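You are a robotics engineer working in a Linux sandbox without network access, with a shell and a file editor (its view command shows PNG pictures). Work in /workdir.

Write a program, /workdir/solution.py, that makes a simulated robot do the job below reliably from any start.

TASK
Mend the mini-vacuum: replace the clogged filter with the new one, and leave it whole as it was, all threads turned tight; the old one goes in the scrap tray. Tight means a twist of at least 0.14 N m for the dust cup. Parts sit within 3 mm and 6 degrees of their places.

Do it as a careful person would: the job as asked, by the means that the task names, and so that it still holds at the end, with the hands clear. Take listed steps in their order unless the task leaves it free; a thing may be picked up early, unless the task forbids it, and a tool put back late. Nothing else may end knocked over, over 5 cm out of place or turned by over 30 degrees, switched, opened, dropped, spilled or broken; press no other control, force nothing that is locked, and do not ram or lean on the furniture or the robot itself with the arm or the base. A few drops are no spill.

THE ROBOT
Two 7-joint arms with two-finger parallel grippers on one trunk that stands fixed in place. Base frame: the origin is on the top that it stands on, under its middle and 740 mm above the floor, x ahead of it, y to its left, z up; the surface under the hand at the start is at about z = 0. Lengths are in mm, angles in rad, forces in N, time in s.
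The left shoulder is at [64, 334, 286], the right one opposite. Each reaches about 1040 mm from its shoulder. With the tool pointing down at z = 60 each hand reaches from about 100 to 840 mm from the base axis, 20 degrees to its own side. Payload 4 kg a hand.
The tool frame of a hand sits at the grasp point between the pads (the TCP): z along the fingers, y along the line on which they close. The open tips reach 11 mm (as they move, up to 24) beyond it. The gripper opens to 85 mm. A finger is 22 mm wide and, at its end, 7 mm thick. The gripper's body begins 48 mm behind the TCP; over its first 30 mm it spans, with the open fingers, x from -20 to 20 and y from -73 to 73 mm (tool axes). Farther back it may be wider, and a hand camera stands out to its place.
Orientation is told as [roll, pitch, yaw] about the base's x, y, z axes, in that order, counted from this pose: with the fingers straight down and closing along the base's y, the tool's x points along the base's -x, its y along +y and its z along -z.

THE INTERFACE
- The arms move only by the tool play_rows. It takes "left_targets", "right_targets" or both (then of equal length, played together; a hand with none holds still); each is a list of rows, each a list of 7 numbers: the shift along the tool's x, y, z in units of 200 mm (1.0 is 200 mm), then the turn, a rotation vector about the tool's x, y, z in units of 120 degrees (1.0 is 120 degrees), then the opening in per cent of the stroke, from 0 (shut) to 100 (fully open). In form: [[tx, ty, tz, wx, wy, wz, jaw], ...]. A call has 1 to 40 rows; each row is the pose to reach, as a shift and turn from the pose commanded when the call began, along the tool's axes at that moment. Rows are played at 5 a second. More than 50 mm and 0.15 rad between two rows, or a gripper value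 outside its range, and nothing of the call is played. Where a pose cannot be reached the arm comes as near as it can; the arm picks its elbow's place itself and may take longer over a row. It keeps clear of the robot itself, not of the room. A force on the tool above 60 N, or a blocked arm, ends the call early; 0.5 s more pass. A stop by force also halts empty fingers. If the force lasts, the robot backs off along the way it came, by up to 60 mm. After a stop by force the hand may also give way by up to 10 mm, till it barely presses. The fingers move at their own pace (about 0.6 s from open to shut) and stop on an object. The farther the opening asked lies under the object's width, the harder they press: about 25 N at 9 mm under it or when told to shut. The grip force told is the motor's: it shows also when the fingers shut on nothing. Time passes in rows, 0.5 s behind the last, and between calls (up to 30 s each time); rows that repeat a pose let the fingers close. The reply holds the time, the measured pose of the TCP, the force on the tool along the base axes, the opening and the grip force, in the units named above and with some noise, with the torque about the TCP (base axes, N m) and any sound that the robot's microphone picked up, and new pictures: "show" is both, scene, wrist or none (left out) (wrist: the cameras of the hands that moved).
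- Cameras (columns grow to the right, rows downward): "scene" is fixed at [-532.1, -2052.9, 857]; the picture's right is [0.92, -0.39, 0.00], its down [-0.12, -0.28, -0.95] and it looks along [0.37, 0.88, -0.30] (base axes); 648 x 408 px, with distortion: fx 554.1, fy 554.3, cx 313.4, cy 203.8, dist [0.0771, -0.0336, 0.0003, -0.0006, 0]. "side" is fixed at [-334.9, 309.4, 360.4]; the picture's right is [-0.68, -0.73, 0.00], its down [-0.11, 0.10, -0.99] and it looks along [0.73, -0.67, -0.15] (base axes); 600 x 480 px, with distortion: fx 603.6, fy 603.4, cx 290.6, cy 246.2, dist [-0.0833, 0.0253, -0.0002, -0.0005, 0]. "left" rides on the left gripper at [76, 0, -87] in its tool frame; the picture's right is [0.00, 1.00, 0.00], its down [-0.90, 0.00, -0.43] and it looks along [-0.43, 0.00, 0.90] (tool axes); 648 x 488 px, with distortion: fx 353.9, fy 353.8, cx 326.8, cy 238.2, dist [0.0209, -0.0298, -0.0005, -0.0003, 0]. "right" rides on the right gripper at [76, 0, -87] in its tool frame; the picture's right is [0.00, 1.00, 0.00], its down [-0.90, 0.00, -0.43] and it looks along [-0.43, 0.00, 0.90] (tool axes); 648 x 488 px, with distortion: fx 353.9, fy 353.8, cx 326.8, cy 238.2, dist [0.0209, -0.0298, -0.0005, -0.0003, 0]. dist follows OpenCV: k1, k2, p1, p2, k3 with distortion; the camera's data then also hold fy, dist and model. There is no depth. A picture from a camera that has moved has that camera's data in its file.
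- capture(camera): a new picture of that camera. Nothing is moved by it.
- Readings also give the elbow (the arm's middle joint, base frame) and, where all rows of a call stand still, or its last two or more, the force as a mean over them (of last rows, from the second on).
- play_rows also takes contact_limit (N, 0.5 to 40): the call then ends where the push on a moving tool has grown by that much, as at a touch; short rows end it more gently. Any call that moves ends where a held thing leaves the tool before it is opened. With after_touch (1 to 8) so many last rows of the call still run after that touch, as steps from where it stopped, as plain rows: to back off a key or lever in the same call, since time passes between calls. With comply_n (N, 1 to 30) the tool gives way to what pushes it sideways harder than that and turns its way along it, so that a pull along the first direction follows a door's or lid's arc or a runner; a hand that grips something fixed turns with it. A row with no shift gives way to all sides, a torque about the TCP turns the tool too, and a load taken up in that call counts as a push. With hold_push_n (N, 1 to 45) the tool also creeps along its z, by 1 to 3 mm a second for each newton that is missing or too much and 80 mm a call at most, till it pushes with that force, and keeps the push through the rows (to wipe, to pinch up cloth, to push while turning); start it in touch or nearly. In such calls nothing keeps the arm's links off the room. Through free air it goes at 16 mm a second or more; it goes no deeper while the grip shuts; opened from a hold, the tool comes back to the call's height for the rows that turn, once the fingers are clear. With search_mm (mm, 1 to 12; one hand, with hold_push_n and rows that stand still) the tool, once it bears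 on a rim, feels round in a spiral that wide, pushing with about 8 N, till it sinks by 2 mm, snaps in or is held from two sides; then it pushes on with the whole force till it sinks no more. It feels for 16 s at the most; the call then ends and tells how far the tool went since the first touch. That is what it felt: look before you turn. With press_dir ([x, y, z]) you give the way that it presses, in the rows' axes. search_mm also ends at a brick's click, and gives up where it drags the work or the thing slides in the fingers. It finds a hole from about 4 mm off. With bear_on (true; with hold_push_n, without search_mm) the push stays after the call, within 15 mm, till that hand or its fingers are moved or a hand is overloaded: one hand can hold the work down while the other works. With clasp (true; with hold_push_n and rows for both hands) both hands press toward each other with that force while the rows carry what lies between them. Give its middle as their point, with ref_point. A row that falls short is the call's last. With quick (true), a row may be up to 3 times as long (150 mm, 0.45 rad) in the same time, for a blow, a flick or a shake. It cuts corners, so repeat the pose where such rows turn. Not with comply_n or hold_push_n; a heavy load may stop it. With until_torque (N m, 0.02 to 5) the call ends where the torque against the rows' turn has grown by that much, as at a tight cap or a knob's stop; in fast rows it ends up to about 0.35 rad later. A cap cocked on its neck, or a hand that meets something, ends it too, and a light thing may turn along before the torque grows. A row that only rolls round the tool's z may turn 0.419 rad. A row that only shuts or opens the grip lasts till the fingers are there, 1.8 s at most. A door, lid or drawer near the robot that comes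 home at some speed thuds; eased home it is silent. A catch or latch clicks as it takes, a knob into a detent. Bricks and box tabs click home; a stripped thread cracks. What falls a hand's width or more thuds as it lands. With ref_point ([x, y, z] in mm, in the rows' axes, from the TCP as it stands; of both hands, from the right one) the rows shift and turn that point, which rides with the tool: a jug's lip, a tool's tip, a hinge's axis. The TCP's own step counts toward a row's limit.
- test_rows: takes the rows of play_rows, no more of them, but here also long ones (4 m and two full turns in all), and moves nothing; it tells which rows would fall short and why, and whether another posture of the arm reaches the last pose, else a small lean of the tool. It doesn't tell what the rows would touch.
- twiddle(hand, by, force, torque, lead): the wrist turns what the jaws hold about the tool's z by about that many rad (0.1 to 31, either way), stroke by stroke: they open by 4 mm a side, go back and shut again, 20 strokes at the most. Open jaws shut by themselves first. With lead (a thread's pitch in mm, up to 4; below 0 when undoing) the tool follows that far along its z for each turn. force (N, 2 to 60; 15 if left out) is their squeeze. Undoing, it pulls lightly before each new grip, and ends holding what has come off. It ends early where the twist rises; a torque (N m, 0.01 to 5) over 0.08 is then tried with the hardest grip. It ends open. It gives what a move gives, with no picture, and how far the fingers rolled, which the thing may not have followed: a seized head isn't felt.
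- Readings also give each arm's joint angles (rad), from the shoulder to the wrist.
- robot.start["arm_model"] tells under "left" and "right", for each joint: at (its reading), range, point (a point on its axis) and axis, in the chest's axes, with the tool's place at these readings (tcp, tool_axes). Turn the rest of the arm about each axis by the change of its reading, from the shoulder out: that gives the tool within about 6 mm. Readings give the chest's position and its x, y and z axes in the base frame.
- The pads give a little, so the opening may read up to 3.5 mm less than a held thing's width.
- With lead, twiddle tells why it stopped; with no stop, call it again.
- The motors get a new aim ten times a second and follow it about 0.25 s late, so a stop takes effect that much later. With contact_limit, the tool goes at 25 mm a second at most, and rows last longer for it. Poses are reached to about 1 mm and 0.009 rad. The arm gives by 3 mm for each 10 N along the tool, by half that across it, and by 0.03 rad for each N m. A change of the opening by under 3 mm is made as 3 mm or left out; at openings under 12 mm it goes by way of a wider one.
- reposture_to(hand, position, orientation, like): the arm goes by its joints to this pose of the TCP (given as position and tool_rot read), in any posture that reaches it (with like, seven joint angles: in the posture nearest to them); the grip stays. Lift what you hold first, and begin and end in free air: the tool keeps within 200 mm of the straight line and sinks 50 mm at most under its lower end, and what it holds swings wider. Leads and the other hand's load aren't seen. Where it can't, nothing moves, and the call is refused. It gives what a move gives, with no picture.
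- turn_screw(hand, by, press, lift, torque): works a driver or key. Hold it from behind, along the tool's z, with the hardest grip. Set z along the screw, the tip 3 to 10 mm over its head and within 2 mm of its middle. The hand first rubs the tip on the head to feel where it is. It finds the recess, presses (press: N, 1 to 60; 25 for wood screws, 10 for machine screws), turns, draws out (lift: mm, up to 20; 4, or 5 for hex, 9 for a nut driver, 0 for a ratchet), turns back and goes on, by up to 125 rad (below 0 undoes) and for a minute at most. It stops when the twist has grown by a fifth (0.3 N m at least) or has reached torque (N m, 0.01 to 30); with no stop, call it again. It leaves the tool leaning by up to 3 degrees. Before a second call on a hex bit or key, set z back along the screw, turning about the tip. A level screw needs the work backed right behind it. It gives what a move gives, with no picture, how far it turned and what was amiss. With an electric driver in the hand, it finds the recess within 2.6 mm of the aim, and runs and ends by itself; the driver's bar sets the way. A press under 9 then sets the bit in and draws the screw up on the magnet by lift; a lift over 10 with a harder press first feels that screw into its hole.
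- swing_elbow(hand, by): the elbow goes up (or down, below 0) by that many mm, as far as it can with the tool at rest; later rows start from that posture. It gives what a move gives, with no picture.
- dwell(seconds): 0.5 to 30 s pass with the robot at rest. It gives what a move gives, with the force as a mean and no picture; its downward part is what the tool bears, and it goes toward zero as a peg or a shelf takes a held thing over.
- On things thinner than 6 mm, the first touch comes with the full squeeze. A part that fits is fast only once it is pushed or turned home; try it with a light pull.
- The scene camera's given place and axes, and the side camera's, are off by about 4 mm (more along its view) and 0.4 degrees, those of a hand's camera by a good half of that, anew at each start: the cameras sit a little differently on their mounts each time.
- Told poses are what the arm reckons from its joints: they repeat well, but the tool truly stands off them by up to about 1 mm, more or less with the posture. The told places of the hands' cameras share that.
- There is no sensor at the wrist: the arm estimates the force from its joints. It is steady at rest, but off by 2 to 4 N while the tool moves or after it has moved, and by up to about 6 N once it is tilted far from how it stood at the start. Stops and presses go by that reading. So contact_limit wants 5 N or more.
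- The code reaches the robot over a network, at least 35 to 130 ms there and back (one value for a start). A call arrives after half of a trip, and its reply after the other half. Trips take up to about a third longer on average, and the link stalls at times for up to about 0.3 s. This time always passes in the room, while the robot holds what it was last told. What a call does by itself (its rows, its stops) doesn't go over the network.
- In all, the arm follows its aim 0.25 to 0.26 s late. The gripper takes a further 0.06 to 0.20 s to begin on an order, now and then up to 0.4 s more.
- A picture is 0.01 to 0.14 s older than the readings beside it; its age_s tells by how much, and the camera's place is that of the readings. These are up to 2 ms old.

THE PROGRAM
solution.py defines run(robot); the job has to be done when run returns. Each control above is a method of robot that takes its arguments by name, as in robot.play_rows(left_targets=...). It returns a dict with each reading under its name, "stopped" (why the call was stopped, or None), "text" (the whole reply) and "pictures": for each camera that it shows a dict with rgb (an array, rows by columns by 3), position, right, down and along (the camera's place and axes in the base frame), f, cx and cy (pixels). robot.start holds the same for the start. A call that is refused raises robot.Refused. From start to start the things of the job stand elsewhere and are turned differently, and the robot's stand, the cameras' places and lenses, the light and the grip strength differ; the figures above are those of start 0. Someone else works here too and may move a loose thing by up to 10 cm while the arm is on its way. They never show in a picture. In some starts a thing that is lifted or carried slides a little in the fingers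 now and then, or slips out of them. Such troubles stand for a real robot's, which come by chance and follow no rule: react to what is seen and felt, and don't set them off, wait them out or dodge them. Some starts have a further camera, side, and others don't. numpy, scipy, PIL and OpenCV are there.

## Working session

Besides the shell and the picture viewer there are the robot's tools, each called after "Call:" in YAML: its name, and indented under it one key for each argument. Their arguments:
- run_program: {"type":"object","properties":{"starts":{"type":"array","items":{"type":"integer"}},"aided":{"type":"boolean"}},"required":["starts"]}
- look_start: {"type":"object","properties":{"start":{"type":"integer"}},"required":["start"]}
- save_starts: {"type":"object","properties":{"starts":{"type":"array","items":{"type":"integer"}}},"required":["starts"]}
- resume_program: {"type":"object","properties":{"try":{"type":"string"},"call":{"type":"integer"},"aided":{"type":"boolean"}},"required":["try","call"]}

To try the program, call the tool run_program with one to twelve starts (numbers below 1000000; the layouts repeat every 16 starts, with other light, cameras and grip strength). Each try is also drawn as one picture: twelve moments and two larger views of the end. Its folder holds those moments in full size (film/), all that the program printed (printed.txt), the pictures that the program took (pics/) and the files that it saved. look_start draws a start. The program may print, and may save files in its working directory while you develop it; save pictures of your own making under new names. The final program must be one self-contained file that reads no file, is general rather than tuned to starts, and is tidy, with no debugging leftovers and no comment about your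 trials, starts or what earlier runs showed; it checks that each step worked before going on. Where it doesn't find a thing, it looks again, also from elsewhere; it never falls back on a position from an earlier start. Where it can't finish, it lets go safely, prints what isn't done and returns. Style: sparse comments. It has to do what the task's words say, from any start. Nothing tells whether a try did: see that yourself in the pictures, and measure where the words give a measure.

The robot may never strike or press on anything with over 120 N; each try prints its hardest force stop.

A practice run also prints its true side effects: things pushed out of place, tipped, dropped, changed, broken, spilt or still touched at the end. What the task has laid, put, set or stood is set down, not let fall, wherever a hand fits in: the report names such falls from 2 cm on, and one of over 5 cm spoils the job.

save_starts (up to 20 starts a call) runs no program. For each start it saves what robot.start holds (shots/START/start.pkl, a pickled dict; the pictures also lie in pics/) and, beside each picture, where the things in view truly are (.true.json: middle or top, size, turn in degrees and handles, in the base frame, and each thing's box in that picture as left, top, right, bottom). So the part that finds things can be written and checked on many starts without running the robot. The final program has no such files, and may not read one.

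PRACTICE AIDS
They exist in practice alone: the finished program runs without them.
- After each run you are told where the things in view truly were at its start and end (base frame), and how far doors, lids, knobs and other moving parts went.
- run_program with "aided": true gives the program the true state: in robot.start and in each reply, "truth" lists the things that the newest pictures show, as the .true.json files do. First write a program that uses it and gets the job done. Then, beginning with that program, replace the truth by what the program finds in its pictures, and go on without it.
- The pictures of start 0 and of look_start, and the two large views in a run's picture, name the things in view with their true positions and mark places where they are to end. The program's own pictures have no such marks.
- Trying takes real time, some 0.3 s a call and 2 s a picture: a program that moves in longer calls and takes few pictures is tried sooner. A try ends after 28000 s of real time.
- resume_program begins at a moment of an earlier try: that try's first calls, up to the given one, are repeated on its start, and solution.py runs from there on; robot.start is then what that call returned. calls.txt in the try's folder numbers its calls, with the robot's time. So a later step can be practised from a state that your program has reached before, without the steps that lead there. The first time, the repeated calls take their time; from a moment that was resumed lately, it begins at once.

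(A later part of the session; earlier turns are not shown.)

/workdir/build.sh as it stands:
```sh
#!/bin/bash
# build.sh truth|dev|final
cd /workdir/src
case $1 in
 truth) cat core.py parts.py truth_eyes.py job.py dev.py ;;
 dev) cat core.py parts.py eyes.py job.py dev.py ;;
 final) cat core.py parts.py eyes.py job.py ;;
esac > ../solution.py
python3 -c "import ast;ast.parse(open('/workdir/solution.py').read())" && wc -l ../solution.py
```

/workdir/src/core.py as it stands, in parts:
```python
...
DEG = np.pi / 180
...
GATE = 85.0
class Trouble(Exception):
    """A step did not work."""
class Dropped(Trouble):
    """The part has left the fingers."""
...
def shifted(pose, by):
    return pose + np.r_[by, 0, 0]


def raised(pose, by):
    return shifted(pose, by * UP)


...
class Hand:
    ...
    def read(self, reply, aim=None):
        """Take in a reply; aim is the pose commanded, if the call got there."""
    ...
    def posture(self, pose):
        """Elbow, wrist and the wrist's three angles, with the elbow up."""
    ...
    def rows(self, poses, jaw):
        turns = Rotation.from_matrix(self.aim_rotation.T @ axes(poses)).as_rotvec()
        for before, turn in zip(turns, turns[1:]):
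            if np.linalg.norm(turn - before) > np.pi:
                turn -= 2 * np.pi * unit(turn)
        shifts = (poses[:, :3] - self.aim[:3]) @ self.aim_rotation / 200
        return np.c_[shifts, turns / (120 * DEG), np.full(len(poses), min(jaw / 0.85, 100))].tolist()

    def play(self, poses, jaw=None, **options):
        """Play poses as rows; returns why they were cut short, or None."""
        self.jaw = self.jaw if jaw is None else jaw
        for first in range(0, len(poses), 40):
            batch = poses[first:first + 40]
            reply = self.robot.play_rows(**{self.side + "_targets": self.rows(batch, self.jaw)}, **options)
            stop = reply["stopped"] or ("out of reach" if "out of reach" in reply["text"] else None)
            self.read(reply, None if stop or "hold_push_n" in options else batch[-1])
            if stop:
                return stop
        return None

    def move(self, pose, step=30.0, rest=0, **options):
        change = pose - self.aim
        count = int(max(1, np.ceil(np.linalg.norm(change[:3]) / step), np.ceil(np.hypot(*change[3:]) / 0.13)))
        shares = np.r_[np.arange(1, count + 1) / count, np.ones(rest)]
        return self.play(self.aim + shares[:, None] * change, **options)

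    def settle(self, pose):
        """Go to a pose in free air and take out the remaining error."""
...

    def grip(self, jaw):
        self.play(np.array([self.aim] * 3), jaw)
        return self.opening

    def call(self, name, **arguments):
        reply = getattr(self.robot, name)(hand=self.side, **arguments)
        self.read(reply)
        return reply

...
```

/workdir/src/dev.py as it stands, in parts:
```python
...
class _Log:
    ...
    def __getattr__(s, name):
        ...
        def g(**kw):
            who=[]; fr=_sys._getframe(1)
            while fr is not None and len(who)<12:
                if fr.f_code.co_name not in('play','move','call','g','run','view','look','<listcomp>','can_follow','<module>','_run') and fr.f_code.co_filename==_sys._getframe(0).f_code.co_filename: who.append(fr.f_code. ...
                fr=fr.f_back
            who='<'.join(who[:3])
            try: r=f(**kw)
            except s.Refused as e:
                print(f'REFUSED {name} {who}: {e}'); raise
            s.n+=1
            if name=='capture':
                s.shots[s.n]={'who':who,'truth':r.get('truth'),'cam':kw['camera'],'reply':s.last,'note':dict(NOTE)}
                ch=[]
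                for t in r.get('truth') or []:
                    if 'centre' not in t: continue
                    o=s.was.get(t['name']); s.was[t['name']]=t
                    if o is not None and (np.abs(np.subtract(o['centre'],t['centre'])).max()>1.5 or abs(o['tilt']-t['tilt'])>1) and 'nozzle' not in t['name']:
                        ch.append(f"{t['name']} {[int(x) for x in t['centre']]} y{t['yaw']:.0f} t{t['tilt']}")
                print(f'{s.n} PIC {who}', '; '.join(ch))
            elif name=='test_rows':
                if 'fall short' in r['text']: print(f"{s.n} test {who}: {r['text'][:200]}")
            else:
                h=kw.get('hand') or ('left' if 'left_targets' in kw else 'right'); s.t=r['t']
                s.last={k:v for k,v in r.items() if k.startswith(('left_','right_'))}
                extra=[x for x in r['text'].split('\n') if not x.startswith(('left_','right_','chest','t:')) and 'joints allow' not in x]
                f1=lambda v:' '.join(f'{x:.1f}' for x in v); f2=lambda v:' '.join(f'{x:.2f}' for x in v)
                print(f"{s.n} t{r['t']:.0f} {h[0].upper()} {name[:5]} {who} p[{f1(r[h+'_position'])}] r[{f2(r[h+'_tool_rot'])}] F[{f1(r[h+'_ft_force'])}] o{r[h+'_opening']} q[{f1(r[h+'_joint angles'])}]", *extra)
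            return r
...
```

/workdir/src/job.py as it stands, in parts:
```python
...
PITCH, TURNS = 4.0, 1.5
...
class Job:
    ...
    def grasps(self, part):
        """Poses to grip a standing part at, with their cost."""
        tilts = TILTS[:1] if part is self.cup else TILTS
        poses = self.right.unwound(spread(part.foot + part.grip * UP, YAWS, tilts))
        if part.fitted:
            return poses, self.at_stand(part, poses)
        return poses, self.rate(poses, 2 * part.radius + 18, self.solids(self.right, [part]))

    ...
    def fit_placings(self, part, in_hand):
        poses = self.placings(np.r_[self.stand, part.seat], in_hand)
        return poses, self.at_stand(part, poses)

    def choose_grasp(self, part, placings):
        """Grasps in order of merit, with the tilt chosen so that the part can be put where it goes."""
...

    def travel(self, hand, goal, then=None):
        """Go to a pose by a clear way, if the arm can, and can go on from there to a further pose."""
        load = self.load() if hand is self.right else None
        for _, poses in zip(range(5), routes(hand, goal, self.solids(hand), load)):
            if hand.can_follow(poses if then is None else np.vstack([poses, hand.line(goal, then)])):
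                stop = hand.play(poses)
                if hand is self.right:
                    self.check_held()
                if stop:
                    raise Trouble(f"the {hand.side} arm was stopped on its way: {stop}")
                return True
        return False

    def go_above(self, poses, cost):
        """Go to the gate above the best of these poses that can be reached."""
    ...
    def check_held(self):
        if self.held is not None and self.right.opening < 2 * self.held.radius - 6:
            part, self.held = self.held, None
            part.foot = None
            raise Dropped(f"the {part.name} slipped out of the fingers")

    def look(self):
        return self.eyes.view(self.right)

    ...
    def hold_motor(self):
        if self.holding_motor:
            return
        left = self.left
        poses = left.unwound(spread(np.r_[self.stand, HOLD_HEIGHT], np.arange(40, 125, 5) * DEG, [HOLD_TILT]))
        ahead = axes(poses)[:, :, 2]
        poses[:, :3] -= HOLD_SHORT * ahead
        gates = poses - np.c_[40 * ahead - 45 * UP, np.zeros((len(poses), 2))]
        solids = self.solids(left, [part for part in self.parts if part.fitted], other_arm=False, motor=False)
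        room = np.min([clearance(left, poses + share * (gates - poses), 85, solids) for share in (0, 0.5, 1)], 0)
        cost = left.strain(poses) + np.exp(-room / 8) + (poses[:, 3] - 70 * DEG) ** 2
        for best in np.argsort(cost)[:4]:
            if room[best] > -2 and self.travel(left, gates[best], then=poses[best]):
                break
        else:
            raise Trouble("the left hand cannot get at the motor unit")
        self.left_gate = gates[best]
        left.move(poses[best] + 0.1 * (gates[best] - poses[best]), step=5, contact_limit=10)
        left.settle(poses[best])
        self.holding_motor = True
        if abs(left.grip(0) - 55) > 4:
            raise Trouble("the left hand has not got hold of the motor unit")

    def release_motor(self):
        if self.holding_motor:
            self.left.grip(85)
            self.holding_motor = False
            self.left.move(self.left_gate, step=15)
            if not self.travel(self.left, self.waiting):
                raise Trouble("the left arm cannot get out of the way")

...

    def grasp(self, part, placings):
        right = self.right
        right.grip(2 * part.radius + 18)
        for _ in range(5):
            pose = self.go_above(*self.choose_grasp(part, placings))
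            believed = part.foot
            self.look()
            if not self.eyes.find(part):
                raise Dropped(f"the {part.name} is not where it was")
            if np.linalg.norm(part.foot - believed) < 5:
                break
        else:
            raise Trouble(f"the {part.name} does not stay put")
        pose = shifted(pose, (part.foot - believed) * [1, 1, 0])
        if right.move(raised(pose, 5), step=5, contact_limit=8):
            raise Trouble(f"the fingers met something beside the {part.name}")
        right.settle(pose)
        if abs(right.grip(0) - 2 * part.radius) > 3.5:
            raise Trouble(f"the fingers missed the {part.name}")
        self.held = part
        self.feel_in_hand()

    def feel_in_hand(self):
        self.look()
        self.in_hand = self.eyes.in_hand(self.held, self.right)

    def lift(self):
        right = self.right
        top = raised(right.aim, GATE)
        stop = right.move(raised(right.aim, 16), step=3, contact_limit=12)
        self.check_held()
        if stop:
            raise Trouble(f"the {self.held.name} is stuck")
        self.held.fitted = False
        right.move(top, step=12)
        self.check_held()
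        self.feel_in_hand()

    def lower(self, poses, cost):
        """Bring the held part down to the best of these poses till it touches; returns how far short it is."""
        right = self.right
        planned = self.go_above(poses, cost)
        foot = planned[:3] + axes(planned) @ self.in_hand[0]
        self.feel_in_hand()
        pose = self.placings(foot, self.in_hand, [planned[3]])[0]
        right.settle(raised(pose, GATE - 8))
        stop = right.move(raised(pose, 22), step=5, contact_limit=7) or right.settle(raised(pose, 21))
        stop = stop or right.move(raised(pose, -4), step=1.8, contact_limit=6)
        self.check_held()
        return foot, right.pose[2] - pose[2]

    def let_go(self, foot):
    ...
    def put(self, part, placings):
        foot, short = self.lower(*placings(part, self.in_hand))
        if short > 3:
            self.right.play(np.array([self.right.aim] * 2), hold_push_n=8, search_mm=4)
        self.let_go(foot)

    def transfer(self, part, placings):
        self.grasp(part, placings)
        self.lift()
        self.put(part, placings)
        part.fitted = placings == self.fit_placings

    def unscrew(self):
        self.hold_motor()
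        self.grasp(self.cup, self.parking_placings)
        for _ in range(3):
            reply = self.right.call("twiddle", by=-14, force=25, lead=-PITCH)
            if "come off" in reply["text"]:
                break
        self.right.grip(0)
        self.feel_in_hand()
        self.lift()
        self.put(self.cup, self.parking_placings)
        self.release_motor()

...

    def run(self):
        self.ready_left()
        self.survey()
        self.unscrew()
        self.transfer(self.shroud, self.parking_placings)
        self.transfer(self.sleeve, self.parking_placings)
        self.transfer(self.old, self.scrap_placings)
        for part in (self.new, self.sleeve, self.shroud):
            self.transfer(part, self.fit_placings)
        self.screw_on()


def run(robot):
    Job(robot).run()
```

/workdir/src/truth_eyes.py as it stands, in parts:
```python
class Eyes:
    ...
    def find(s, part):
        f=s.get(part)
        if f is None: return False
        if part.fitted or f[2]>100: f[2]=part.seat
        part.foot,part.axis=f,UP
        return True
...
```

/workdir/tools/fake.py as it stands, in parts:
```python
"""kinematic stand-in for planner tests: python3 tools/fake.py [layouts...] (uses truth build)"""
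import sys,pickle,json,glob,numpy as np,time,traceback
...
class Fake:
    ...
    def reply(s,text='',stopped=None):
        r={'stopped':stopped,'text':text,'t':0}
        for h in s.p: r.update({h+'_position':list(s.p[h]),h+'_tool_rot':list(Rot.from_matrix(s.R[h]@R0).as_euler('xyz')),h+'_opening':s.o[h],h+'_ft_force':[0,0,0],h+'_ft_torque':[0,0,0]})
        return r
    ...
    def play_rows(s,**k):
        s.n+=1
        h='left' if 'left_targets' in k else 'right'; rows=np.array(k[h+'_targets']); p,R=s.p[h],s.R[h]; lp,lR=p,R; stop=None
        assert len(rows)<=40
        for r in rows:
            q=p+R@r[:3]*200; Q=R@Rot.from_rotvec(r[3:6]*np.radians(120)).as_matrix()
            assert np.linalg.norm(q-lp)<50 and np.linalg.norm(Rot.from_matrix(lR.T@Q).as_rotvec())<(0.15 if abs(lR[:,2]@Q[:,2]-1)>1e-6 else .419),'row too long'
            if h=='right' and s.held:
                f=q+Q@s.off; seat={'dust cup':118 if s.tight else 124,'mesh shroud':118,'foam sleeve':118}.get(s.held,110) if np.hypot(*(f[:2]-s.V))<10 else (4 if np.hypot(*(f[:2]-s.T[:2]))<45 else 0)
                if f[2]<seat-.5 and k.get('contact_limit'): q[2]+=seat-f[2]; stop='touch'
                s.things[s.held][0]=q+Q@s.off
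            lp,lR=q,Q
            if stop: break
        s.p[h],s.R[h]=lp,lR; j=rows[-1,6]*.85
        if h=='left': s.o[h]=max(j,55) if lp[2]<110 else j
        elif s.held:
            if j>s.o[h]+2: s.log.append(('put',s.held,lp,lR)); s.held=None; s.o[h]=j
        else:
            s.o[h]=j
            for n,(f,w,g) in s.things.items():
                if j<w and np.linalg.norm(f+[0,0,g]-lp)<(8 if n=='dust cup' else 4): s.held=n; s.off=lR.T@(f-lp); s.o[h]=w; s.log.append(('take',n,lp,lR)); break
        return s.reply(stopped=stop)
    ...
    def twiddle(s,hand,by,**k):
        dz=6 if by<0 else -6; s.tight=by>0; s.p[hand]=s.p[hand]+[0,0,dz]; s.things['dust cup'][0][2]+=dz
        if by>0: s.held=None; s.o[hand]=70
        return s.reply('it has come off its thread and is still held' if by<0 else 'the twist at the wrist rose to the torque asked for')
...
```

```bash
cd /workdir
python3 - <<'E'
s=open('src/core.py').read()
a=s.index('    def play(self'); b=s.index('    def move(self')
s=s[:a]+'''    def holds(self):
        return self.opening > 10 and self.reply[self.side + "_finger_force"] > 0.5

    def play(self, poses, jaw=None, **options):
        """Play poses as rows; returns why they were cut short, or None."""
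        self.jaw = self.jaw if jaw is None else jaw
        while len(poses):
            batch = poses[:40]
            reply = self.robot.play_rows(**{self.side + "_targets": self.rows(batch, self.jaw)}, **options)
            stop = reply["stopped"] or ("out of reach" if "out of reach" in reply["text"] else None)
            self.read(reply, None if stop or "hold_push_n" in options else batch[-1])
            if stop and not ("left the tool" in stop and self.holds()):
                return stop
            done = np.linalg.norm((batch - self.pose) * [1, 1, 1, 200, 200], axis=1).argmin() + 1 if stop else 40
            poses = poses[done:]
        return None

'''+s[b:]
a=s.index('    def move(self'); b=s.index('    def grip(self')
s=s[:a]+'''    def steps(self, pose, step=30.0, turn=0.13, rest=0):
        change = pose - self.aim
        count = int(max(1, np.ceil(np.linalg.norm(change[:3]) / step), np.ceil(np.hypot(*change[3:]) / turn)))
        return self.aim + np.r_[np.arange(1, count + 1) / count, np.ones(rest)][:, None] * change

    def move(self, pose, step=30.0, turn=0.13, rest=0, **options):
        return self.play(self.steps(pose, step, turn, rest), **options)

    def trim(self, pose, within=0.8):
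        """In free air, take out the error that is left at a pose."""
        if np.linalg.norm(self.pose[:2] - pose[:2]) > within:
            middle = (self.pose + self.aim) / 2
            self.aim = np.r_[middle[:3], self.aim[3:]]
            self.move(pose, rest=1)

'''+s[b:]
s=s.replace("self.play(np.array([self.aim] * 3), jaw)","self.play(self.aim[None], jaw)")
open('src/core.py','w').write(s)

s=open('src/job.py').read()
s=s.replace("def travel(self, hand, goal, then=None):","def travel(self, hand, goal, then=None):")
s=s.replace('''        left.move(poses[best] + 0.1 * (gates[best] - poses[best]), step=5, contact_limit=10)
        left.settle(poses[best])
''','''        left.move(poses[best], step=5, rest=1, contact_limit=10)
        left.trim(poses[best])
''')
a=s.index('    def grasp(self'); b=s.index('    def feel_in_hand')
s=s[:a]+'''    def grasp(self, part, plan):
        right = self.right
        right.jaw = 2 * part.radius + 18
        for _ in range(5):
            pose = self.go_above(*plan())
            believed = part.foot
            self.look()
            if not self.eyes.find(part):
                raise Dropped(f"the {part.name} is not where it was")
            if np.linalg.norm(part.foot - believed) < 5:
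                break
        else:
            raise Trouble(f"the {part.name} does not stay put")
        pose = shifted(pose, (part.foot - believed) * [1, 1, 0])
        right.move(raised(pose, 42), step=15)
        if right.move(pose, step=5, contact_limit=8):
            raise Trouble(f"the fingers met something beside the {part.name}")
        right.grip(32.5 if part is self.sleeve and not part.fitted else 0)
        if abs(right.opening - 2 * part.radius) > 4 or not right.holds():
            raise Trouble(f"the fingers missed the {part.name}")
        self.held = part
        self.feel_in_hand()

'''+s[b:]
s=s.replace("self.held is not None and self.right.opening < 2 * self.held.radius - 6","self.held is not None and not self.right.holds()")
s=s.replace('''        stop = right.move(raised(right.aim, 16), step=3, contact_limit=12)
''','''        stop = right.move(raised(right.aim, 15), step=5, contact_limit=12)
''')
s=s.replace('''        right.settle(raised(pose, GATE - 8))
        stop = right.move(raised(pose, 22), step=5, contact_limit=7) or right.settle(raised(pose, 21))
        stop = stop or right.move(raised(pose, -4), step=1.8, contact_limit=6)
''','''        free = 12 if foot[2] < 50 else 28 if self.held is self.new else 66
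        right.move(raised(pose, free), step=15, rest=1)
        if foot[2] > 50:
            right.trim(raised(pose, free))
        stop = right.move(raised(pose, -4), step=2 if foot[2] < 50 else 3, contact_limit=6)
''')
s=s.replace("self.grasp(part, placings)\n","self.grasp(part, lambda: self.choose_grasp(part, placings))\n")
a=s.index('    def unscrew(self'); b=s.index('    def run(self')
s=s[:a]+'''    def wound(self, roll):
        """Poses on the cup in which the last joint stands near this angle."""
        poses, cost = self.grasps(self.cup)
        return poses, np.where(np.isinf(cost), np.inf, abs(self.right.posture(poses)[4] - roll))

    def twist(self, angle, **options):
        """Turn the held cup along its thread, in strokes; returns the angle turned."""
        right, way, turned = self.right, np.sign(angle), 0.0
        while abs(angle - turned) > DEG:
            room = 2.7 - way * right.posture(right.aim)[4]
            if room < min(1, abs(angle - turned)):
                right.grip(68)
                right.move(right.aim - [0, 0, 0, way * min(5.4 - room, abs(angle - turned) + 0.5), 0], turn=0.41)
                right.grip(0)
                continue
            stroke, begin = way * min(room, abs(angle - turned)), right.aim
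            stop = right.move(begin + [0, 0, stroke * PITCH / (2 * np.pi), stroke, 0], turn=0.3, **options)
            turned += right.aim[3] - begin[3]
            if stop:
                break
        return turned

    def unscrew(self):
        self.hold_motor()
        self.grasp(self.cup, lambda: self.wound(-2.6))
        self.twist(2 * np.pi * TURNS + 50 * DEG)
        self.feel_in_hand()
        self.lift()
        self.put(self.cup, self.parking_placings)
        self.release_motor()

    def screw_on(self):
        self.hold_motor()
        self.grasp(self.cup, lambda: self.choose_grasp(self.cup, self.fit_placings))
        self.lift()
        foot, short = self.lower(*self.fit_placings(self.cup, self.in_hand))
        print("short", short, "turned", self.twist(-2 * np.pi * TURNS + 45 * DEG, until_torque=0.3) / DEG)
        reply = self.right.call("twiddle", by=14, force=25, lead=PITCH, torque=0.22)
        self.let_go(foot)
        self.cup.fitted = True
        self.release_motor()

'''+s[b:]
open('src/job.py','w').write(s)
s=open('src/dev.py').read()
s=s.replace("""o{r[h+'_opening']} q[{f1(r[h+'_joint angles'])}]", *extra)""","""o{r[h+'_opening']} ff{r[h+'_finger_force']} q7 {r[h+'_joint angles'][6]:.1f}", *[x.replace('the force on the tool changed by as much as was asked','TOUCH').split('; the commanded pose')[0] for x in extra])""")
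s=s.replace("and 'nozzle' not in t['name']:","and 'cloth' not in t['name'] and ('nozzle' not in t['name'] or t['tilt']>3):")
s=s.replace("{name[:5]} {who} p[","{'' if name=='play_rows' else name} {who} p[").replace("who[:3]","who[:2]")
open('src/dev.py','w').write(s)
s=open('tools/fake.py').read()
s=s.replace("h+'_ft_force':[0,0,0]","h+'_finger_force':20 if (s.held if h=='right' else s.o[h]==55) else 0,h+'_ft_force':[0,0,0]")
s=s.replace("s.things[s.held][0]=q+Q@s.off","s.things[s.held][0]=q+Q@s.off\n                if s.held=='dust cup' and q[2]>250: s.tight=False")
s=s.replace("dz=6 if by<0 else -6; s.tight=by>0;","dz=-.5; s.tight=by>0;")
s=s.replace("if j>s.o[h]+2:","if j>s.o[h]+2 and j>40:")
open('tools/fake.py','w').write(s)
E
python3 tools/fake.py 0 7; ./build.sh truth
```

```text
0 [230.0, -200.0] [ -86. -163.] [  44. -144.] 2.5s n118 t:dus70 p:dus12 t:dus63 p:dus(138,-37)140 t:mes-140 p:mes(124,89)-100 t:foa-140 p:foa(-30,103)-100 t:clo-140/10 p:clo(44,-144)170/10 t:new(-86,-163)160/40 p:new-150/40 t:foa(-30,103)-100 p:foa-140 t:mes(124,89)-110 p:mes-140 t:dus(138,-37)150 p:dus63 t:dus12 p:dus63 t:dus120 
7 [280.0, -300.0] [-140.  -41.] [ -11. -128.] 2.5s n118 t:dus40 p:dus-18 t:dus33 p:dus(125,-122)180 t:mes-170 p:mes(124,89)-100 t:foa-170 p:foa(138,-9)-140 t:clo-170/10 p:clo(-11,-128)130/10 t:new(-140,-41)160/40 p:new-170/40 t:foa(138,-9)150 p:foa-170 t:mes(124,89)-110 p:mes-170 t:dus(124,-122)180 p:dus33 t:dus-18 p:dus33 t:dus70 
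738 ../solution.py
```

Call:
run_program:
  starts: [1,7,2,3]
  aided: true

```text
start 1: the program ran to its end; ended at 334 s after 193 calls; force stops 0; side effects: none; picture: runs/022_start1/film.png
truly, at the start (base frame, mm): vacuum motor unit middle [280.0, -200.0, 69.0], turned -90.0 degrees; new filter middle [310.0, -81.0, 30.0], turned -118.0 degrees; dust cup middle [280.0, -200.0, 168.0], turned -90.0 degrees; crevice nozzle middle [280.0, -200.0, 227.0], turned -90.0 degrees; scrap top [249.0, -329.0, 4.0], turned -89.0 degrees; green spray head middle [435.0, 9.0, 56.0], turned -90.0 degrees; blue spray head middle [360.0, 9.0, 56.0], turned -90.0 degrees; vacuum leaflet middle [605.0, -192.0, 133.0], turned -90.0 degrees; yellow spray head middle [285.0, 9.0, 56.0], turned -90.0 degrees; mophead leaflet middle [389.0, -660.0, 133.0], turned -90.0 degrees; peg board middle [360.0, 5.0, 26.0], turned -90.0 degrees; light switch rocker middle [735.0, -650.0, 453.0], turned to 7.0 degrees (shut -7.0, open 7.0); dosing cup middle [205.0, -5.0, 28.0], turned -90.0 degrees; green screw collar middle [205.0, 70.0, 18.0], turned -90.0 degrees; swivel post middle [170.0, -450.0, 28.0], turned 0.0 degrees; sprayer leaflet middle [619.0, 250.0, 133.0], turned -90.0 degrees
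truly, at the end (base frame, mm): vacuum motor unit middle [280.0, -200.0, 69.0], turned -92.0 degrees; new filter middle [280.0, -201.0, 140.0], turned 180.0 degrees; dust cup middle [280.0, -200.0, 168.0], turned -114.0 degrees; crevice nozzle middle [280.0, -200.0, 227.0], turned -114.0 degrees; clogged filter middle [249.0, -328.0, 34.0], turned -91.0 degrees; scrap top [249.0, -329.0, 4.0], turned -89.0 degrees; yellow spray head middle [285.0, 9.0, 56.0], turned -90.0 degrees; scrap tray middle [249.0, -329.0, 15.0], turned -89.0 degrees; blue spray head middle [360.0, 9.0, 56.0], turned -90.0 degrees; dosing cup middle [205.0, -5.0, 28.0], turned -90.0 degrees; green spray head middle [435.0, 9.0, 56.0], turned -90.0 degrees; peg board middle [360.0, 5.0, 26.0], turned -90.0 degrees; sprayer leaflet middle [619.0, 250.0, 133.0], turned -90.0 degrees; vacuum leaflet middle [605.0, -192.0, 133.0], turned -90.0 degrees; swivel post middle [170.0, -450.0, 28.0], turned 0.0 degrees; green screw collar middle [205.0, 70.0, 18.0], turned -90.0 degrees
truly, parts that move: light switch rocker turns from -7 (shut) to 7 (open) degrees: 7 at the start, 7 to 7 on the way, 7 at the end
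.2 ff33.2 q7 -0.5
170 t267 R  lift<screw_on p[404.6 -334.2 170.5] r[-0.00 -0.00 2.80] F[-1.1 -1.3 -3.1] o56.2 ff33.5 q7 -0.5
171 PIC feel_in_hand<lift dust cup [404, -335, 135] y7 t0
   in hand dust cup [-0.1  0.  85.5] 0
173 t271 R  travel<go_above p[279.8 -199.9 288.9] r[0.00 -0.00 -2.44] F[-1.9 -1.4 -0.1] o56.2 ff33.9 q7 0.2
174 PIC feel_in_hand<lower dust cup [280, -201, 253] y66 t0
   in hand dust cup [-0.4  0.  85.9] 0
175 t272 R  lower<screw_on p[280.3 -199.9 270.3] r[0.00 -0.00 -2.45] F[-0.2 -0.9 -1.7] o56.2 ff33.0 q7 0.2
176 t278 R  lower<screw_on p[279.5 -199.5 209.7] r[0.00 -0.00 -2.45] F[-1.0 -2.1 1.0] o55.8 ff33.5 q7 0.1 stopped in row 23 (right hand): TOUCH
177 t281 R  twist<screw_on p[279.8 -199.5 207.6] r[0.00 0.00 0.98] F[-1.8 -1.8 -2.7] o55.8 ff33.5 q7 -2.7
178 t282 R  grip<twist p[279.9 -199.5 207.6] r[0.00 0.00 0.98] F[-1.1 -1.7 -2.4] o67.9 ff0.1 q7 -2.7
179 t288 R  twist<screw_on p[280.5 -199.1 207.5] r[0.00 -0.00 0.10] F[-1.7 -0.8 -1.9] o67.9 ff0.0 q7 1.7
180 t289 R  grip<twist p[280.5 -199.6 207.7] r[-0.00 -0.00 0.10] F[-2.1 -1.4 -1.6] o55.8 ff33.9 q7 1.7
181 t295 R  twist<screw_on p[280.2 -199.1 204.3] r[-0.00 0.00 0.98] F[-1.0 0.6 -1.8] o55.8 ff33.6 q7 -2.7
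182 t296 R  grip<twist p[280.3 -199.1 204.2] r[-0.00 0.00 0.98] F[-0.2 -0.5 -1.9] o68.2 ff0.1 q7 -2.7
183 t298 R  twist<screw_on p[280.6 -199.6 204.0] r[0.00 -0.00 1.87] F[-0.7 -1.3 -0.9] o68.2 ff0.0 q7 -1.8
184 t300 R  grip<twist p[279.9 -199.9 204.4] r[0.01 0.00 1.87] F[-3.0 -2.0 -2.1] o56.2 ff33.6 q7 -1.8
185 t300 R  twist<screw_on p[279.7 -199.9 204.1] r[0.00 0.00 1.49] F[-1.9 -3.0 0.0] o56.2 ff34.0 q7 -2.2
short 5.800000000000011 turned -494.99999999999994
186 t323 R twiddle screw_on p[279.1 -199.8 203.6] r[0.01 0.00 -2.57] F[-0.5 -0.4 -2.4] o69.4 ff0.1 q7 0.0 fingers rolled: 0.75 strokes: 3 stopped: the twist at the wrist rose to the torque asked for
187 t325 R  grip<let_go p[279.1 -199.8 203.6] r[0.01 0.00 -2.57] F[-0.6 -0.4 -2.3] o74.5 ff0.0 q7 0.0
188 t327 R  let_go<screw_on p[279.1 -199.8 289.2] r[0.01 0.00 -2.57] F[-1.4 0.0 0.3] o74.5 ff0.2 q7 0.1
189 PIC let_go<screw_on dust cup [280, -200, 168] y-114 t0
190 t328 L  grip<release_motor p[284.6 -193.9 103.8] r[-0.01 1.37 0.86] F[-0.7 1.5 -1.5] o84.6 ff0.0 q7 -0.4
191 t330 L  release_motor<screw_on p[310.3 -164.3 157.2] r[-0.01 1.36 0.86] F[0.0 2.1 -2.2] o85.0 ff0.0 q7 -0.5
193 t334 L  travel<release_motor p[533.0 191.2 437.9] r[0.05 1.36 2.83] F[0.6 3.6 -0.8] o85.0 ff0.1 q7 -0.3
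END calls 193 sim 334s real 701s cpu 6s

start 7: the program ran to its end; ended at 156 s after 107 calls; force stops 0; side effects: none; picture: runs/022_start7/film.png
truly, at the start (base frame, mm): vacuum motor unit middle [280.0, -300.0, 69.0], turned -90.0 degrees; new filter middle [140.0, -341.0, 30.0], turned -48.0 degrees; dust cup middle [280.0, -300.0, 168.0], turned -90.0 degrees; crevice nozzle middle [280.0, -300.0, 227.0], turned -90.0 degrees; scrap top [269.0, -428.0, 4.0], turned 15.0 degrees; scrap tray middle [269.0, -428.0, 15.0], turned 15.0 degrees; blue spray head middle [360.0, -91.0, 56.0], turned -90.0 degrees; green spray head middle [435.0, -91.0, 56.0], turned -90.0 degrees; yellow spray head middle [285.0, -91.0, 56.0], turned -90.0 degrees; vacuum leaflet middle [610.0, -313.0, 133.0], turned -90.0 degrees; swivel post middle [170.0, -550.0, 28.0], turned 0.0 degrees; mophead leaflet middle [389.0, -760.0, 133.0], turned -90.0 degrees; peg board middle [360.0, -95.0, 26.0], turned -90.0 degrees; dosing cup middle [205.0, -105.0, 28.0], turned -90.0 degrees; cloth gripper middle [90.0, -550.0, 8.0], turned -90.0 degrees; green screw collar middle [205.0, -30.0, 18.0], turned -90.0 degrees
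truly, at the end (base frame, mm): vacuum motor unit middle [279.0, -300.0, 69.0], turned -91.0 degrees; new filter middle [140.0, -341.0, 30.0], turned -48.0 degrees; foam sleeve middle [419.0, -309.0, 22.0], turned -62.0 degrees; mesh shroud middle [403.0, -212.0, 30.0], turned -21.0 degrees; dust cup middle [404.0, -422.0, 50.0], turned -1.0 degrees; crevice nozzle middle [404.0, -422.0, 109.0], turned -1.0 degrees; clogged filter middle [269.0, -428.0, 34.0], turned -151.0 degrees; scrap top [269.0, -428.0, 4.0], turned 15.0 degrees; scrap tray middle [269.0, -428.0, 15.0], turned 15.0 degrees; swivel post middle [170.0, -550.0, 28.0], turned 0.0 degrees; cloth gripper middle [90.0, -550.0, 8.0], turned -90.0 degrees; cloth gripper middle [15.0, -550.0, 8.0], turned -90.0 degrees; black thumb nut middle [35.0, -625.0, 6.0], turned -90.0 degrees; yellow spray head middle [285.0, -91.0, 56.0], turned -90.0 degrees; dosing cup middle [205.0, -105.0, 28.0], turned -90.0 degrees; mophead leaflet middle [389.0, -760.0, 133.0], turned -90.0 degrees
_hand<lower clogged filter [269, -428, 119] y-151 t0
   in hand clogged filter [10.   0.  47.8] 0
95 t150 R  lower<put p[267.5 -426.7 64.5] r[0.00 -0.17 2.27] F[-1.2 1.8 0.1] o25.6 ff25.0 q7 -0.9
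96 t152 R  lower<put p[267.9 -427.1 53.5] r[0.00 -0.17 2.27] F[1.5 1.4 1.3] o25.6 ff24.4 q7 -0.9 stopped in row 7 (right hand): TOUCH
97 t153 R  grip<let_go p[267.9 -427.1 53.4] r[0.00 -0.17 2.27] F[1.4 1.4 0.8] o44.4 ff0.1 q7 -0.9
98 t155 R  let_go<put p[267.7 -426.9 138.1] r[0.00 -0.17 2.27] F[1.4 1.1 -0.2] o44.4 ff0.1 q7 -0.7
99 PIC let_go<put clogged filter [269, -428, 34] y-151 t0
100 test travel<go_above: right hand would fall short: row 6, 7, 8, 9, 10 (row 6: the arm would meet the robot's body; short by 3.0 mm and 0.017 rad; no clear posture reaches the last pose from here; it does with the tool turn
101 test travel<go_above: right hand would fall short: row 10, 11, 12, 13, 14 (row 10: the arm would meet the robot's body; short by 4.0 mm and 0.0 rad; no clear posture reaches the last pose from here; it does with the tool t
102 test travel<go_above: right hand would fall short: row 10, 11, 12, 13, 14 (row 10: the arm would meet the robot's body; short by 4.0 mm and 0.0 rad; no clear posture reaches the last pose from here; it does with the tool t
103 test travel<go_above: right hand would fall short: row 13, 14, 15, 16, 17 (row 13: the arm would meet the robot's body; short by 5.0 mm and 0.0 rad; no clear posture reaches the last pose from here; it does with the tool t
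104 test travel<go_above: right hand would fall short: row 13, 14, 15, 16, 17 (row 13: the arm would meet the robot's body; short by 5.0 mm and 0.0 rad; no clear posture reaches the last pose from here; it does with the tool t
Traceback (most recent call last):
  File "solution.py", line 731, in run
    try: _run(L)
         ~~~~^^^
  File "solution.py", line 688, in run
    Job(robot).run()
    ~~~~~~~~~~~~~~^^
  File "solution.py", line 683, in run
    self.transfer(part, self.fit_placings)
    ~~~~~~~~~~~~~^^^^^^^^^^^^^^^^^^^^^^^^^
  File "solution.py", line 628, in transfer
    self.grasp(part, lambda: self.choose_grasp(part, placings))
    ~~~~~~~~~~^^^^^^^^^^^^^^^^^^^^^^^^^^^^^^^^^^^^^^^^^^^^^^^^^
  File "solution.py", line 562, in grasp
    pose = self.go_above(*plan())
  File "solution.py", line 492, in go_above
    raise Trouble("no clear way for the right hand")
<run_path>.Trouble: no clear way for the right hand
105 PIC  
106 PIC  
107 PIC  
END calls 107 sim 155s real 294s cpu 4s

start 2: the program ran to its end; ended at 316 s after 191 calls; force stops 0; side effects: none; picture: runs/022_start2/film.png
truly, at the start (base frame, mm): vacuum motor unit middle [230.0, -200.0, 69.0], turned -90.0 degrees; new filter middle [188.0, -133.0, 30.0], turned 31.0 degrees; dust cup middle [230.0, -200.0, 168.0], turned -90.0 degrees; crevice nozzle middle [230.0, -200.0, 227.0], turned -90.0 degrees; scrap top [229.0, -348.0, 4.0], turned -94.0 degrees; mophead leaflet middle [339.0, -660.0, 133.0], turned -90.0 degrees; green spray head middle [385.0, 9.0, 56.0], turned -90.0 degrees; blue spray head middle [310.0, 9.0, 56.0], turned -90.0 degrees; light switch rocker middle [685.0, -650.0, 453.0], turned to 7.0 degrees (shut -7.0, open 7.0); yellow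 spray head middle [235.0, 9.0, 56.0], turned -90.0 degrees; vacuum leaflet middle [560.0, -231.0, 133.0], turned -90.0 degrees; peg board middle [310.0, 5.0, 26.0], turned -90.0 degrees; scrap tray middle [229.0, -348.0, 15.0], turned -94.0 degrees; swivel post middle [120.0, -450.0, 28.0], turned 0.0 degrees
truly, at the end (base frame, mm): vacuum motor unit middle [229.0, -200.0, 69.0], turned -91.0 degrees; new filter middle [230.0, -200.0, 140.0], turned -30.0 degrees; dust cup middle [229.0, -200.0, 168.0], turned -171.0 degrees; crevice nozzle middle [229.0, -200.0, 227.0], turned -171.0 degrees; clogged filter middle [227.0, -346.0, 34.0], turned -160.0 degrees; scrap top [229.0, -348.0, 4.0], turned -94.0 degrees; yellow spray head middle [235.0, 9.0, 56.0], turned -90.0 degrees; blue spray head middle [310.0, 9.0, 56.0], turned -90.0 degrees; scrap tray middle [229.0, -348.0, 15.0], turned -94.0 degrees; dosing cup middle [155.0, -5.0, 28.0], turned -90.0 degrees; green spray head middle [385.0, 9.0, 56.0], turned -90.0 degrees; peg board middle [310.0, 5.0, 26.0], turned -90.0 degrees; sprayer leaflet middle [569.0, 250.0, 133.0], turned -90.0 degrees; swivel post middle [120.0, -450.0, 28.0], turned 0.0 degrees; vacuum leaflet middle [560.0, -231.0, 133.0], turned -90.0 degrees; green screw collar middle [155.0, 70.0, 18.0], turned -90.0 degrees
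truly, parts that move: light switch rocker turns from -7 (shut) to 7 (open) degrees: 7 at the start, 7 to 7 on the way, 7 at the end
2 0.4 -0.2] o55.6 ff25.6 q7 0.3
168 t252 R  lift<screw_on p[354.8 -335.8 170.6] r[0.00 -0.00 2.79] F[0.3 1.4 -2.3] o55.6 ff25.6 q7 0.0
169 PIC feel_in_hand<lift dust cup [355, -335, 135] y-51 t0
   in hand dust cup [ 0.1  0.  85.6] 0
171 t256 R  travel<go_above p[229.4 -199.7 288.4] r[0.00 -0.01 -2.44] F[-1.7 -0.3 1.2] o55.6 ff25.3 q7 -0.2
172 PIC feel_in_hand<lower dust cup [229, -199, 249] y7 t0
   in hand dust cup [ 0.8  0.  90.4] 0
173 t257 R  lower<screw_on p[229.5 -200.4 274.6] r[0.00 -0.01 -2.44] F[-0.6 -0.7 0.9] o55.6 ff25.2 q7 -0.2
174 t262 R  lower<screw_on p[229.6 -200.1 214.2] r[0.00 -0.01 -2.44] F[-0.1 0.9 0.9] o55.6 ff25.5 q7 -0.1 stopped in row 23 (right hand): TOUCH
175 t265 R  twist<screw_on p[229.3 -199.9 212.5] r[0.00 -0.00 1.09] F[-1.1 1.2 2.4] o55.6 ff25.5 q7 -2.5
176 t266 R  grip<twist p[229.4 -200.0 212.4] r[0.00 -0.00 1.09] F[-1.3 0.7 2.3] o68.4 ff0.0 q7 -2.5
177 t271 R  twist<screw_on p[229.7 -200.2 212.6] r[0.00 0.00 0.21] F[-0.6 2.2 1.7] o68.4 ff0.1 q7 1.6
178 t273 R  grip<twist p[229.6 -200.2 212.8] r[0.00 -0.00 0.21] F[0.3 3.2 1.9] o56.0 ff26.0 q7 1.6
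179 t278 R  twist<screw_on p[229.5 -200.0 209.4] r[-0.00 -0.00 1.09] F[-1.6 1.7 3.0] o56.0 ff25.4 q7 -2.5
180 t280 R  grip<twist p[229.4 -200.1 209.4] r[-0.00 -0.00 1.09] F[-1.3 0.3 -0.8] o68.0 ff0.1 q7 -2.5
181 t281 R  twist<screw_on p[229.5 -200.5 209.1] r[0.01 -0.01 2.11] F[-0.1 1.5 -0.3] o68.0 ff0.2 q7 -1.6
182 t283 R  grip<twist p[229.7 -200.5 209.3] r[0.01 -0.01 2.10] F[-0.7 1.7 0.3] o56.0 ff25.7 q7 -1.6
183 t284 R  twist<screw_on p[229.5 -200.5 209.0] r[0.01 -0.01 1.60] F[-2.2 0.8 0.5] o56.0 ff26.0 q7 -2.0
short 5.800000000000011 turned -494.99999999999994
184 t306 R twiddle screw_on p[229.4 -200.2 208.6] r[-0.00 -0.00 -2.25] F[1.5 0.8 -0.4] o70.0 ff0.0 q7 0.3 fingers rolled: 0.384 strokes: 2 stopped: the twist at the wrist rose to the torque asked for
185 t307 R  grip<let_go p[229.4 -200.2 208.5] r[-0.00 -0.00 -2.25] F[1.5 0.8 -0.4] o74.0 ff0.0 q7 0.3
186 t309 R  let_go<screw_on p[228.6 -200.8 293.7] r[0.00 0.00 -2.25] F[-1.4 0.6 -0.5] o74.0 ff0.0 q7 0.4
187 PIC let_go<screw_on dust cup [229, -200, 168] y-171 t0
188 t310 L  grip<release_motor p[233.6 -194.1 103.4] r[0.03 1.36 0.90] F[2.8 1.6 -2.4] o85.2 ff0.0 q7 -0.3
189 t312 L  release_motor<screw_on p[259.5 -163.7 157.2] r[0.03 1.36 0.90] F[2.9 2.1 -1.7] o85.2 ff0.1 q7 -0.4
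191 t316 L  travel<release_motor p[532.8 188.3 438.5] r[0.00 1.36 2.79] F[6.3 -1.5 -0.5] o85.2 ff0.1 q7 -0.3
END calls 191 sim 316s real 671s cpu 5s

start 3: the program ran to its end; ended at 340 s after 193 calls; force stops 0; side effects: none; picture: runs/022_start3/film.png
truly, at the start (base frame, mm): vacuum motor unit middle [230.0, -200.0, 69.0], turned -90.0 degrees; new filter middle [155.0, -143.0, 30.0], turned 159.0 degrees; dust cup middle [230.0, -200.0, 168.0], turned -90.0 degrees; crevice nozzle middle [230.0, -200.0, 227.0], turned -90.0 degrees; scrap top [279.0, -344.0, 4.0], turned -59.0 degrees; light switch rocker middle [685.0, -650.0, 453.0], turned to 7.0 degrees (shut -7.0, open 7.0); green spray head middle [385.0, 9.0, 56.0], turned -90.0 degrees; blue spray head middle [310.0, 9.0, 56.0], turned -90.0 degrees; mophead leaflet middle [339.0, -660.0, 133.0], turned -90.0 degrees; yellow spray head middle [235.0, 9.0, 56.0], turned -90.0 degrees; peg board middle [310.0, 5.0, 26.0], turned -90.0 degrees; vacuum leaflet middle [556.0, -226.0, 133.0], turned -92.0 degrees
truly, at the end (base frame, mm): vacuum motor unit middle [229.0, -200.0, 69.0], turned -92.0 degrees; new filter middle [229.0, -201.0, 140.0], turned 88.0 degrees; dust cup middle [229.0, -200.0, 168.0], turned 31.0 degrees; crevice nozzle middle [229.0, -200.0, 227.0], turned 31.0 degrees; clogged filter middle [278.0, -344.0, 34.0], turned -121.0 degrees; scrap top [279.0, -344.0, 4.0], turned -59.0 degrees; yellow spray head middle [235.0, 9.0, 56.0], turned -90.0 degrees; blue spray head middle [310.0, 9.0, 56.0], turned -90.0 degrees; scrap tray middle [279.0, -344.0, 15.0], turned -59.0 degrees; dosing cup middle [155.0, -5.0, 28.0], turned -90.0 degrees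; green spray head middle [385.0, 9.0, 56.0], turned -90.0 degrees; peg board middle [310.0, 5.0, 26.0], turned -90.0 degrees; sprayer leaflet middle [569.0, 250.0, 133.0], turned -90.0 degrees; vacuum leaflet middle [556.0, -226.0, 133.0], turned -92.0 degrees; swivel post middle [120.0, -450.0, 28.0], turned 0.0 degrees; green screw collar middle [155.0, 70.0, 18.0], turned -90.0 degrees
truly, parts that move: light switch rocker turns from -7 (shut) to 7 (open) degrees: 7 at the start, 7 to 7 on the way, 7 at the end
.79] F[0.9 0.9 -2.3] o55.5 ff32.8 q7 0.0
170 t269 R  lift<screw_on p[369.4 -264.9 170.6] r[0.00 0.00 2.79] F[1.0 -1.0 -2.1] o55.5 ff32.2 q7 -0.2
171 PIC feel_in_hand<lift dust cup [369, -265, 136] y-51 t0
   in hand dust cup [-0.7  0.  84.6] 0
173 t273 R  travel<go_above p[229.7 -199.5 287.0] r[0.00 0.00 -2.44] F[0.2 0.5 0.4] o55.5 ff32.7 q7 -0.2
174 PIC feel_in_hand<lower dust cup [229, -200, 253] y9 t0
   in hand dust cup [-1.2  0.  85. ] 0
175 t274 R  lower<screw_on p[230.2 -199.7 268.5] r[0.00 0.01 -2.44] F[-0.1 -0.2 0.5] o55.5 ff32.3 q7 -0.2
176 t279 R  lower<screw_on p[230.8 -199.8 212.6] r[0.00 0.00 -2.44] F[1.0 -0.6 0.1] o55.5 ff32.8 q7 -0.1 stopped in row 21 (right hand): TOUCH
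177 t282 R  twist<screw_on p[230.1 -199.2 211.6] r[0.00 0.01 1.09] F[-1.9 -0.4 -1.5] o55.5 ff32.7 q7 -2.5
178 t283 R  grip<twist p[230.3 -199.1 211.6] r[0.00 0.00 1.09] F[-0.2 0.0 0.0] o68.4 ff0.1 q7 -2.5
179 t288 R  twist<screw_on p[230.6 -199.7 211.9] r[0.00 -0.00 0.22] F[1.2 0.2 -0.9] o68.4 ff0.1 q7 1.6
180 t290 R  grip<twist p[230.4 -199.7 212.1] r[0.00 -0.00 0.21] F[-0.1 0.7 0.1] o55.5 ff32.7 q7 1.6
181 t295 R  twist<screw_on p[230.5 -198.3 208.3] r[0.00 0.00 1.09] F[-2.0 2.2 -0.3] o55.5 ff32.7 q7 -2.4
182 t296 R  grip<twist p[230.4 -199.1 208.5] r[0.00 0.00 1.09] F[1.7 0.6 0.7] o68.0 ff0.1 q7 -2.4
183 t298 R  twist<screw_on p[230.4 -199.3 208.1] r[0.00 0.00 2.08] F[0.6 -0.2 0.6] o68.0 ff0.0 q7 -1.6
184 t299 R  grip<twist p[229.6 -199.7 208.4] r[0.00 0.01 2.07] F[-2.0 -2.0 0.9] o55.5 ff33.0 q7 -1.6
185 t300 R  twist<screw_on p[229.6 -199.3 208.2] r[0.00 0.01 1.59] F[-0.4 -2.8 2.9] o55.5 ff32.4 q7 -2.1
short 9.599999999999994 turned -494.99999999999994
186 t329 R twiddle screw_on p[228.4 -200.0 205.2] r[0.00 0.00 2.27] F[-0.2 1.0 -0.5] o69.6 ff0.0 q7 -1.1 fingers rolled: 3.124 strokes: 4 stopped: the twist at the wrist rose to the torque asked for
187 t330 R  grip<let_go p[228.4 -200.0 205.2] r[0.00 0.00 2.27] F[-0.2 0.9 -0.7] o74.4 ff0.1 q7 -1.1
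188 t332 R  let_go<screw_on p[228.1 -200.0 290.8] r[0.00 0.01 2.27] F[2.0 -0.6 -1.7] o74.4 ff0.1 q7 -1.0
189 PIC let_go<screw_on dust cup [228, -200, 168] y31 t0
190 t334 L  grip<release_motor p[234.5 -194.5 104.2] r[-0.01 1.36 0.84] F[-2.3 3.7 -0.7] o85.2 ff0.0 q7 -0.3
191 t336 L  release_motor<screw_on p[259.9 -164.3 158.0] r[-0.01 1.36 0.85] F[0.1 2.6 -1.0] o85.2 ff0.1 q7 -0.4
193 t340 L  travel<release_motor p[534.4 187.0 439.7] r[0.03 1.37 2.81] F[-1.8 -0.6 -2.2] o85.2 ff0.0 q7 -0.3
END calls 193 sim 340s real 690s cpu 5s
```

```bash
cd /workdir; ls -d runs/02*; tail -qn1 runs/02[2-5]*/printed.txt
```

```text
runs/020_start0
runs/021_start0
runs/022_start1
runs/022_start2
runs/022_start3
runs/022_start7
END calls 193 sim 334s real 701s cpu 6s
END calls 191 sim 316s real 671s cpu 5s
END calls 193 sim 340s real 690s cpu 5s
END calls 107 sim 155s real 294s cpu 4s
```

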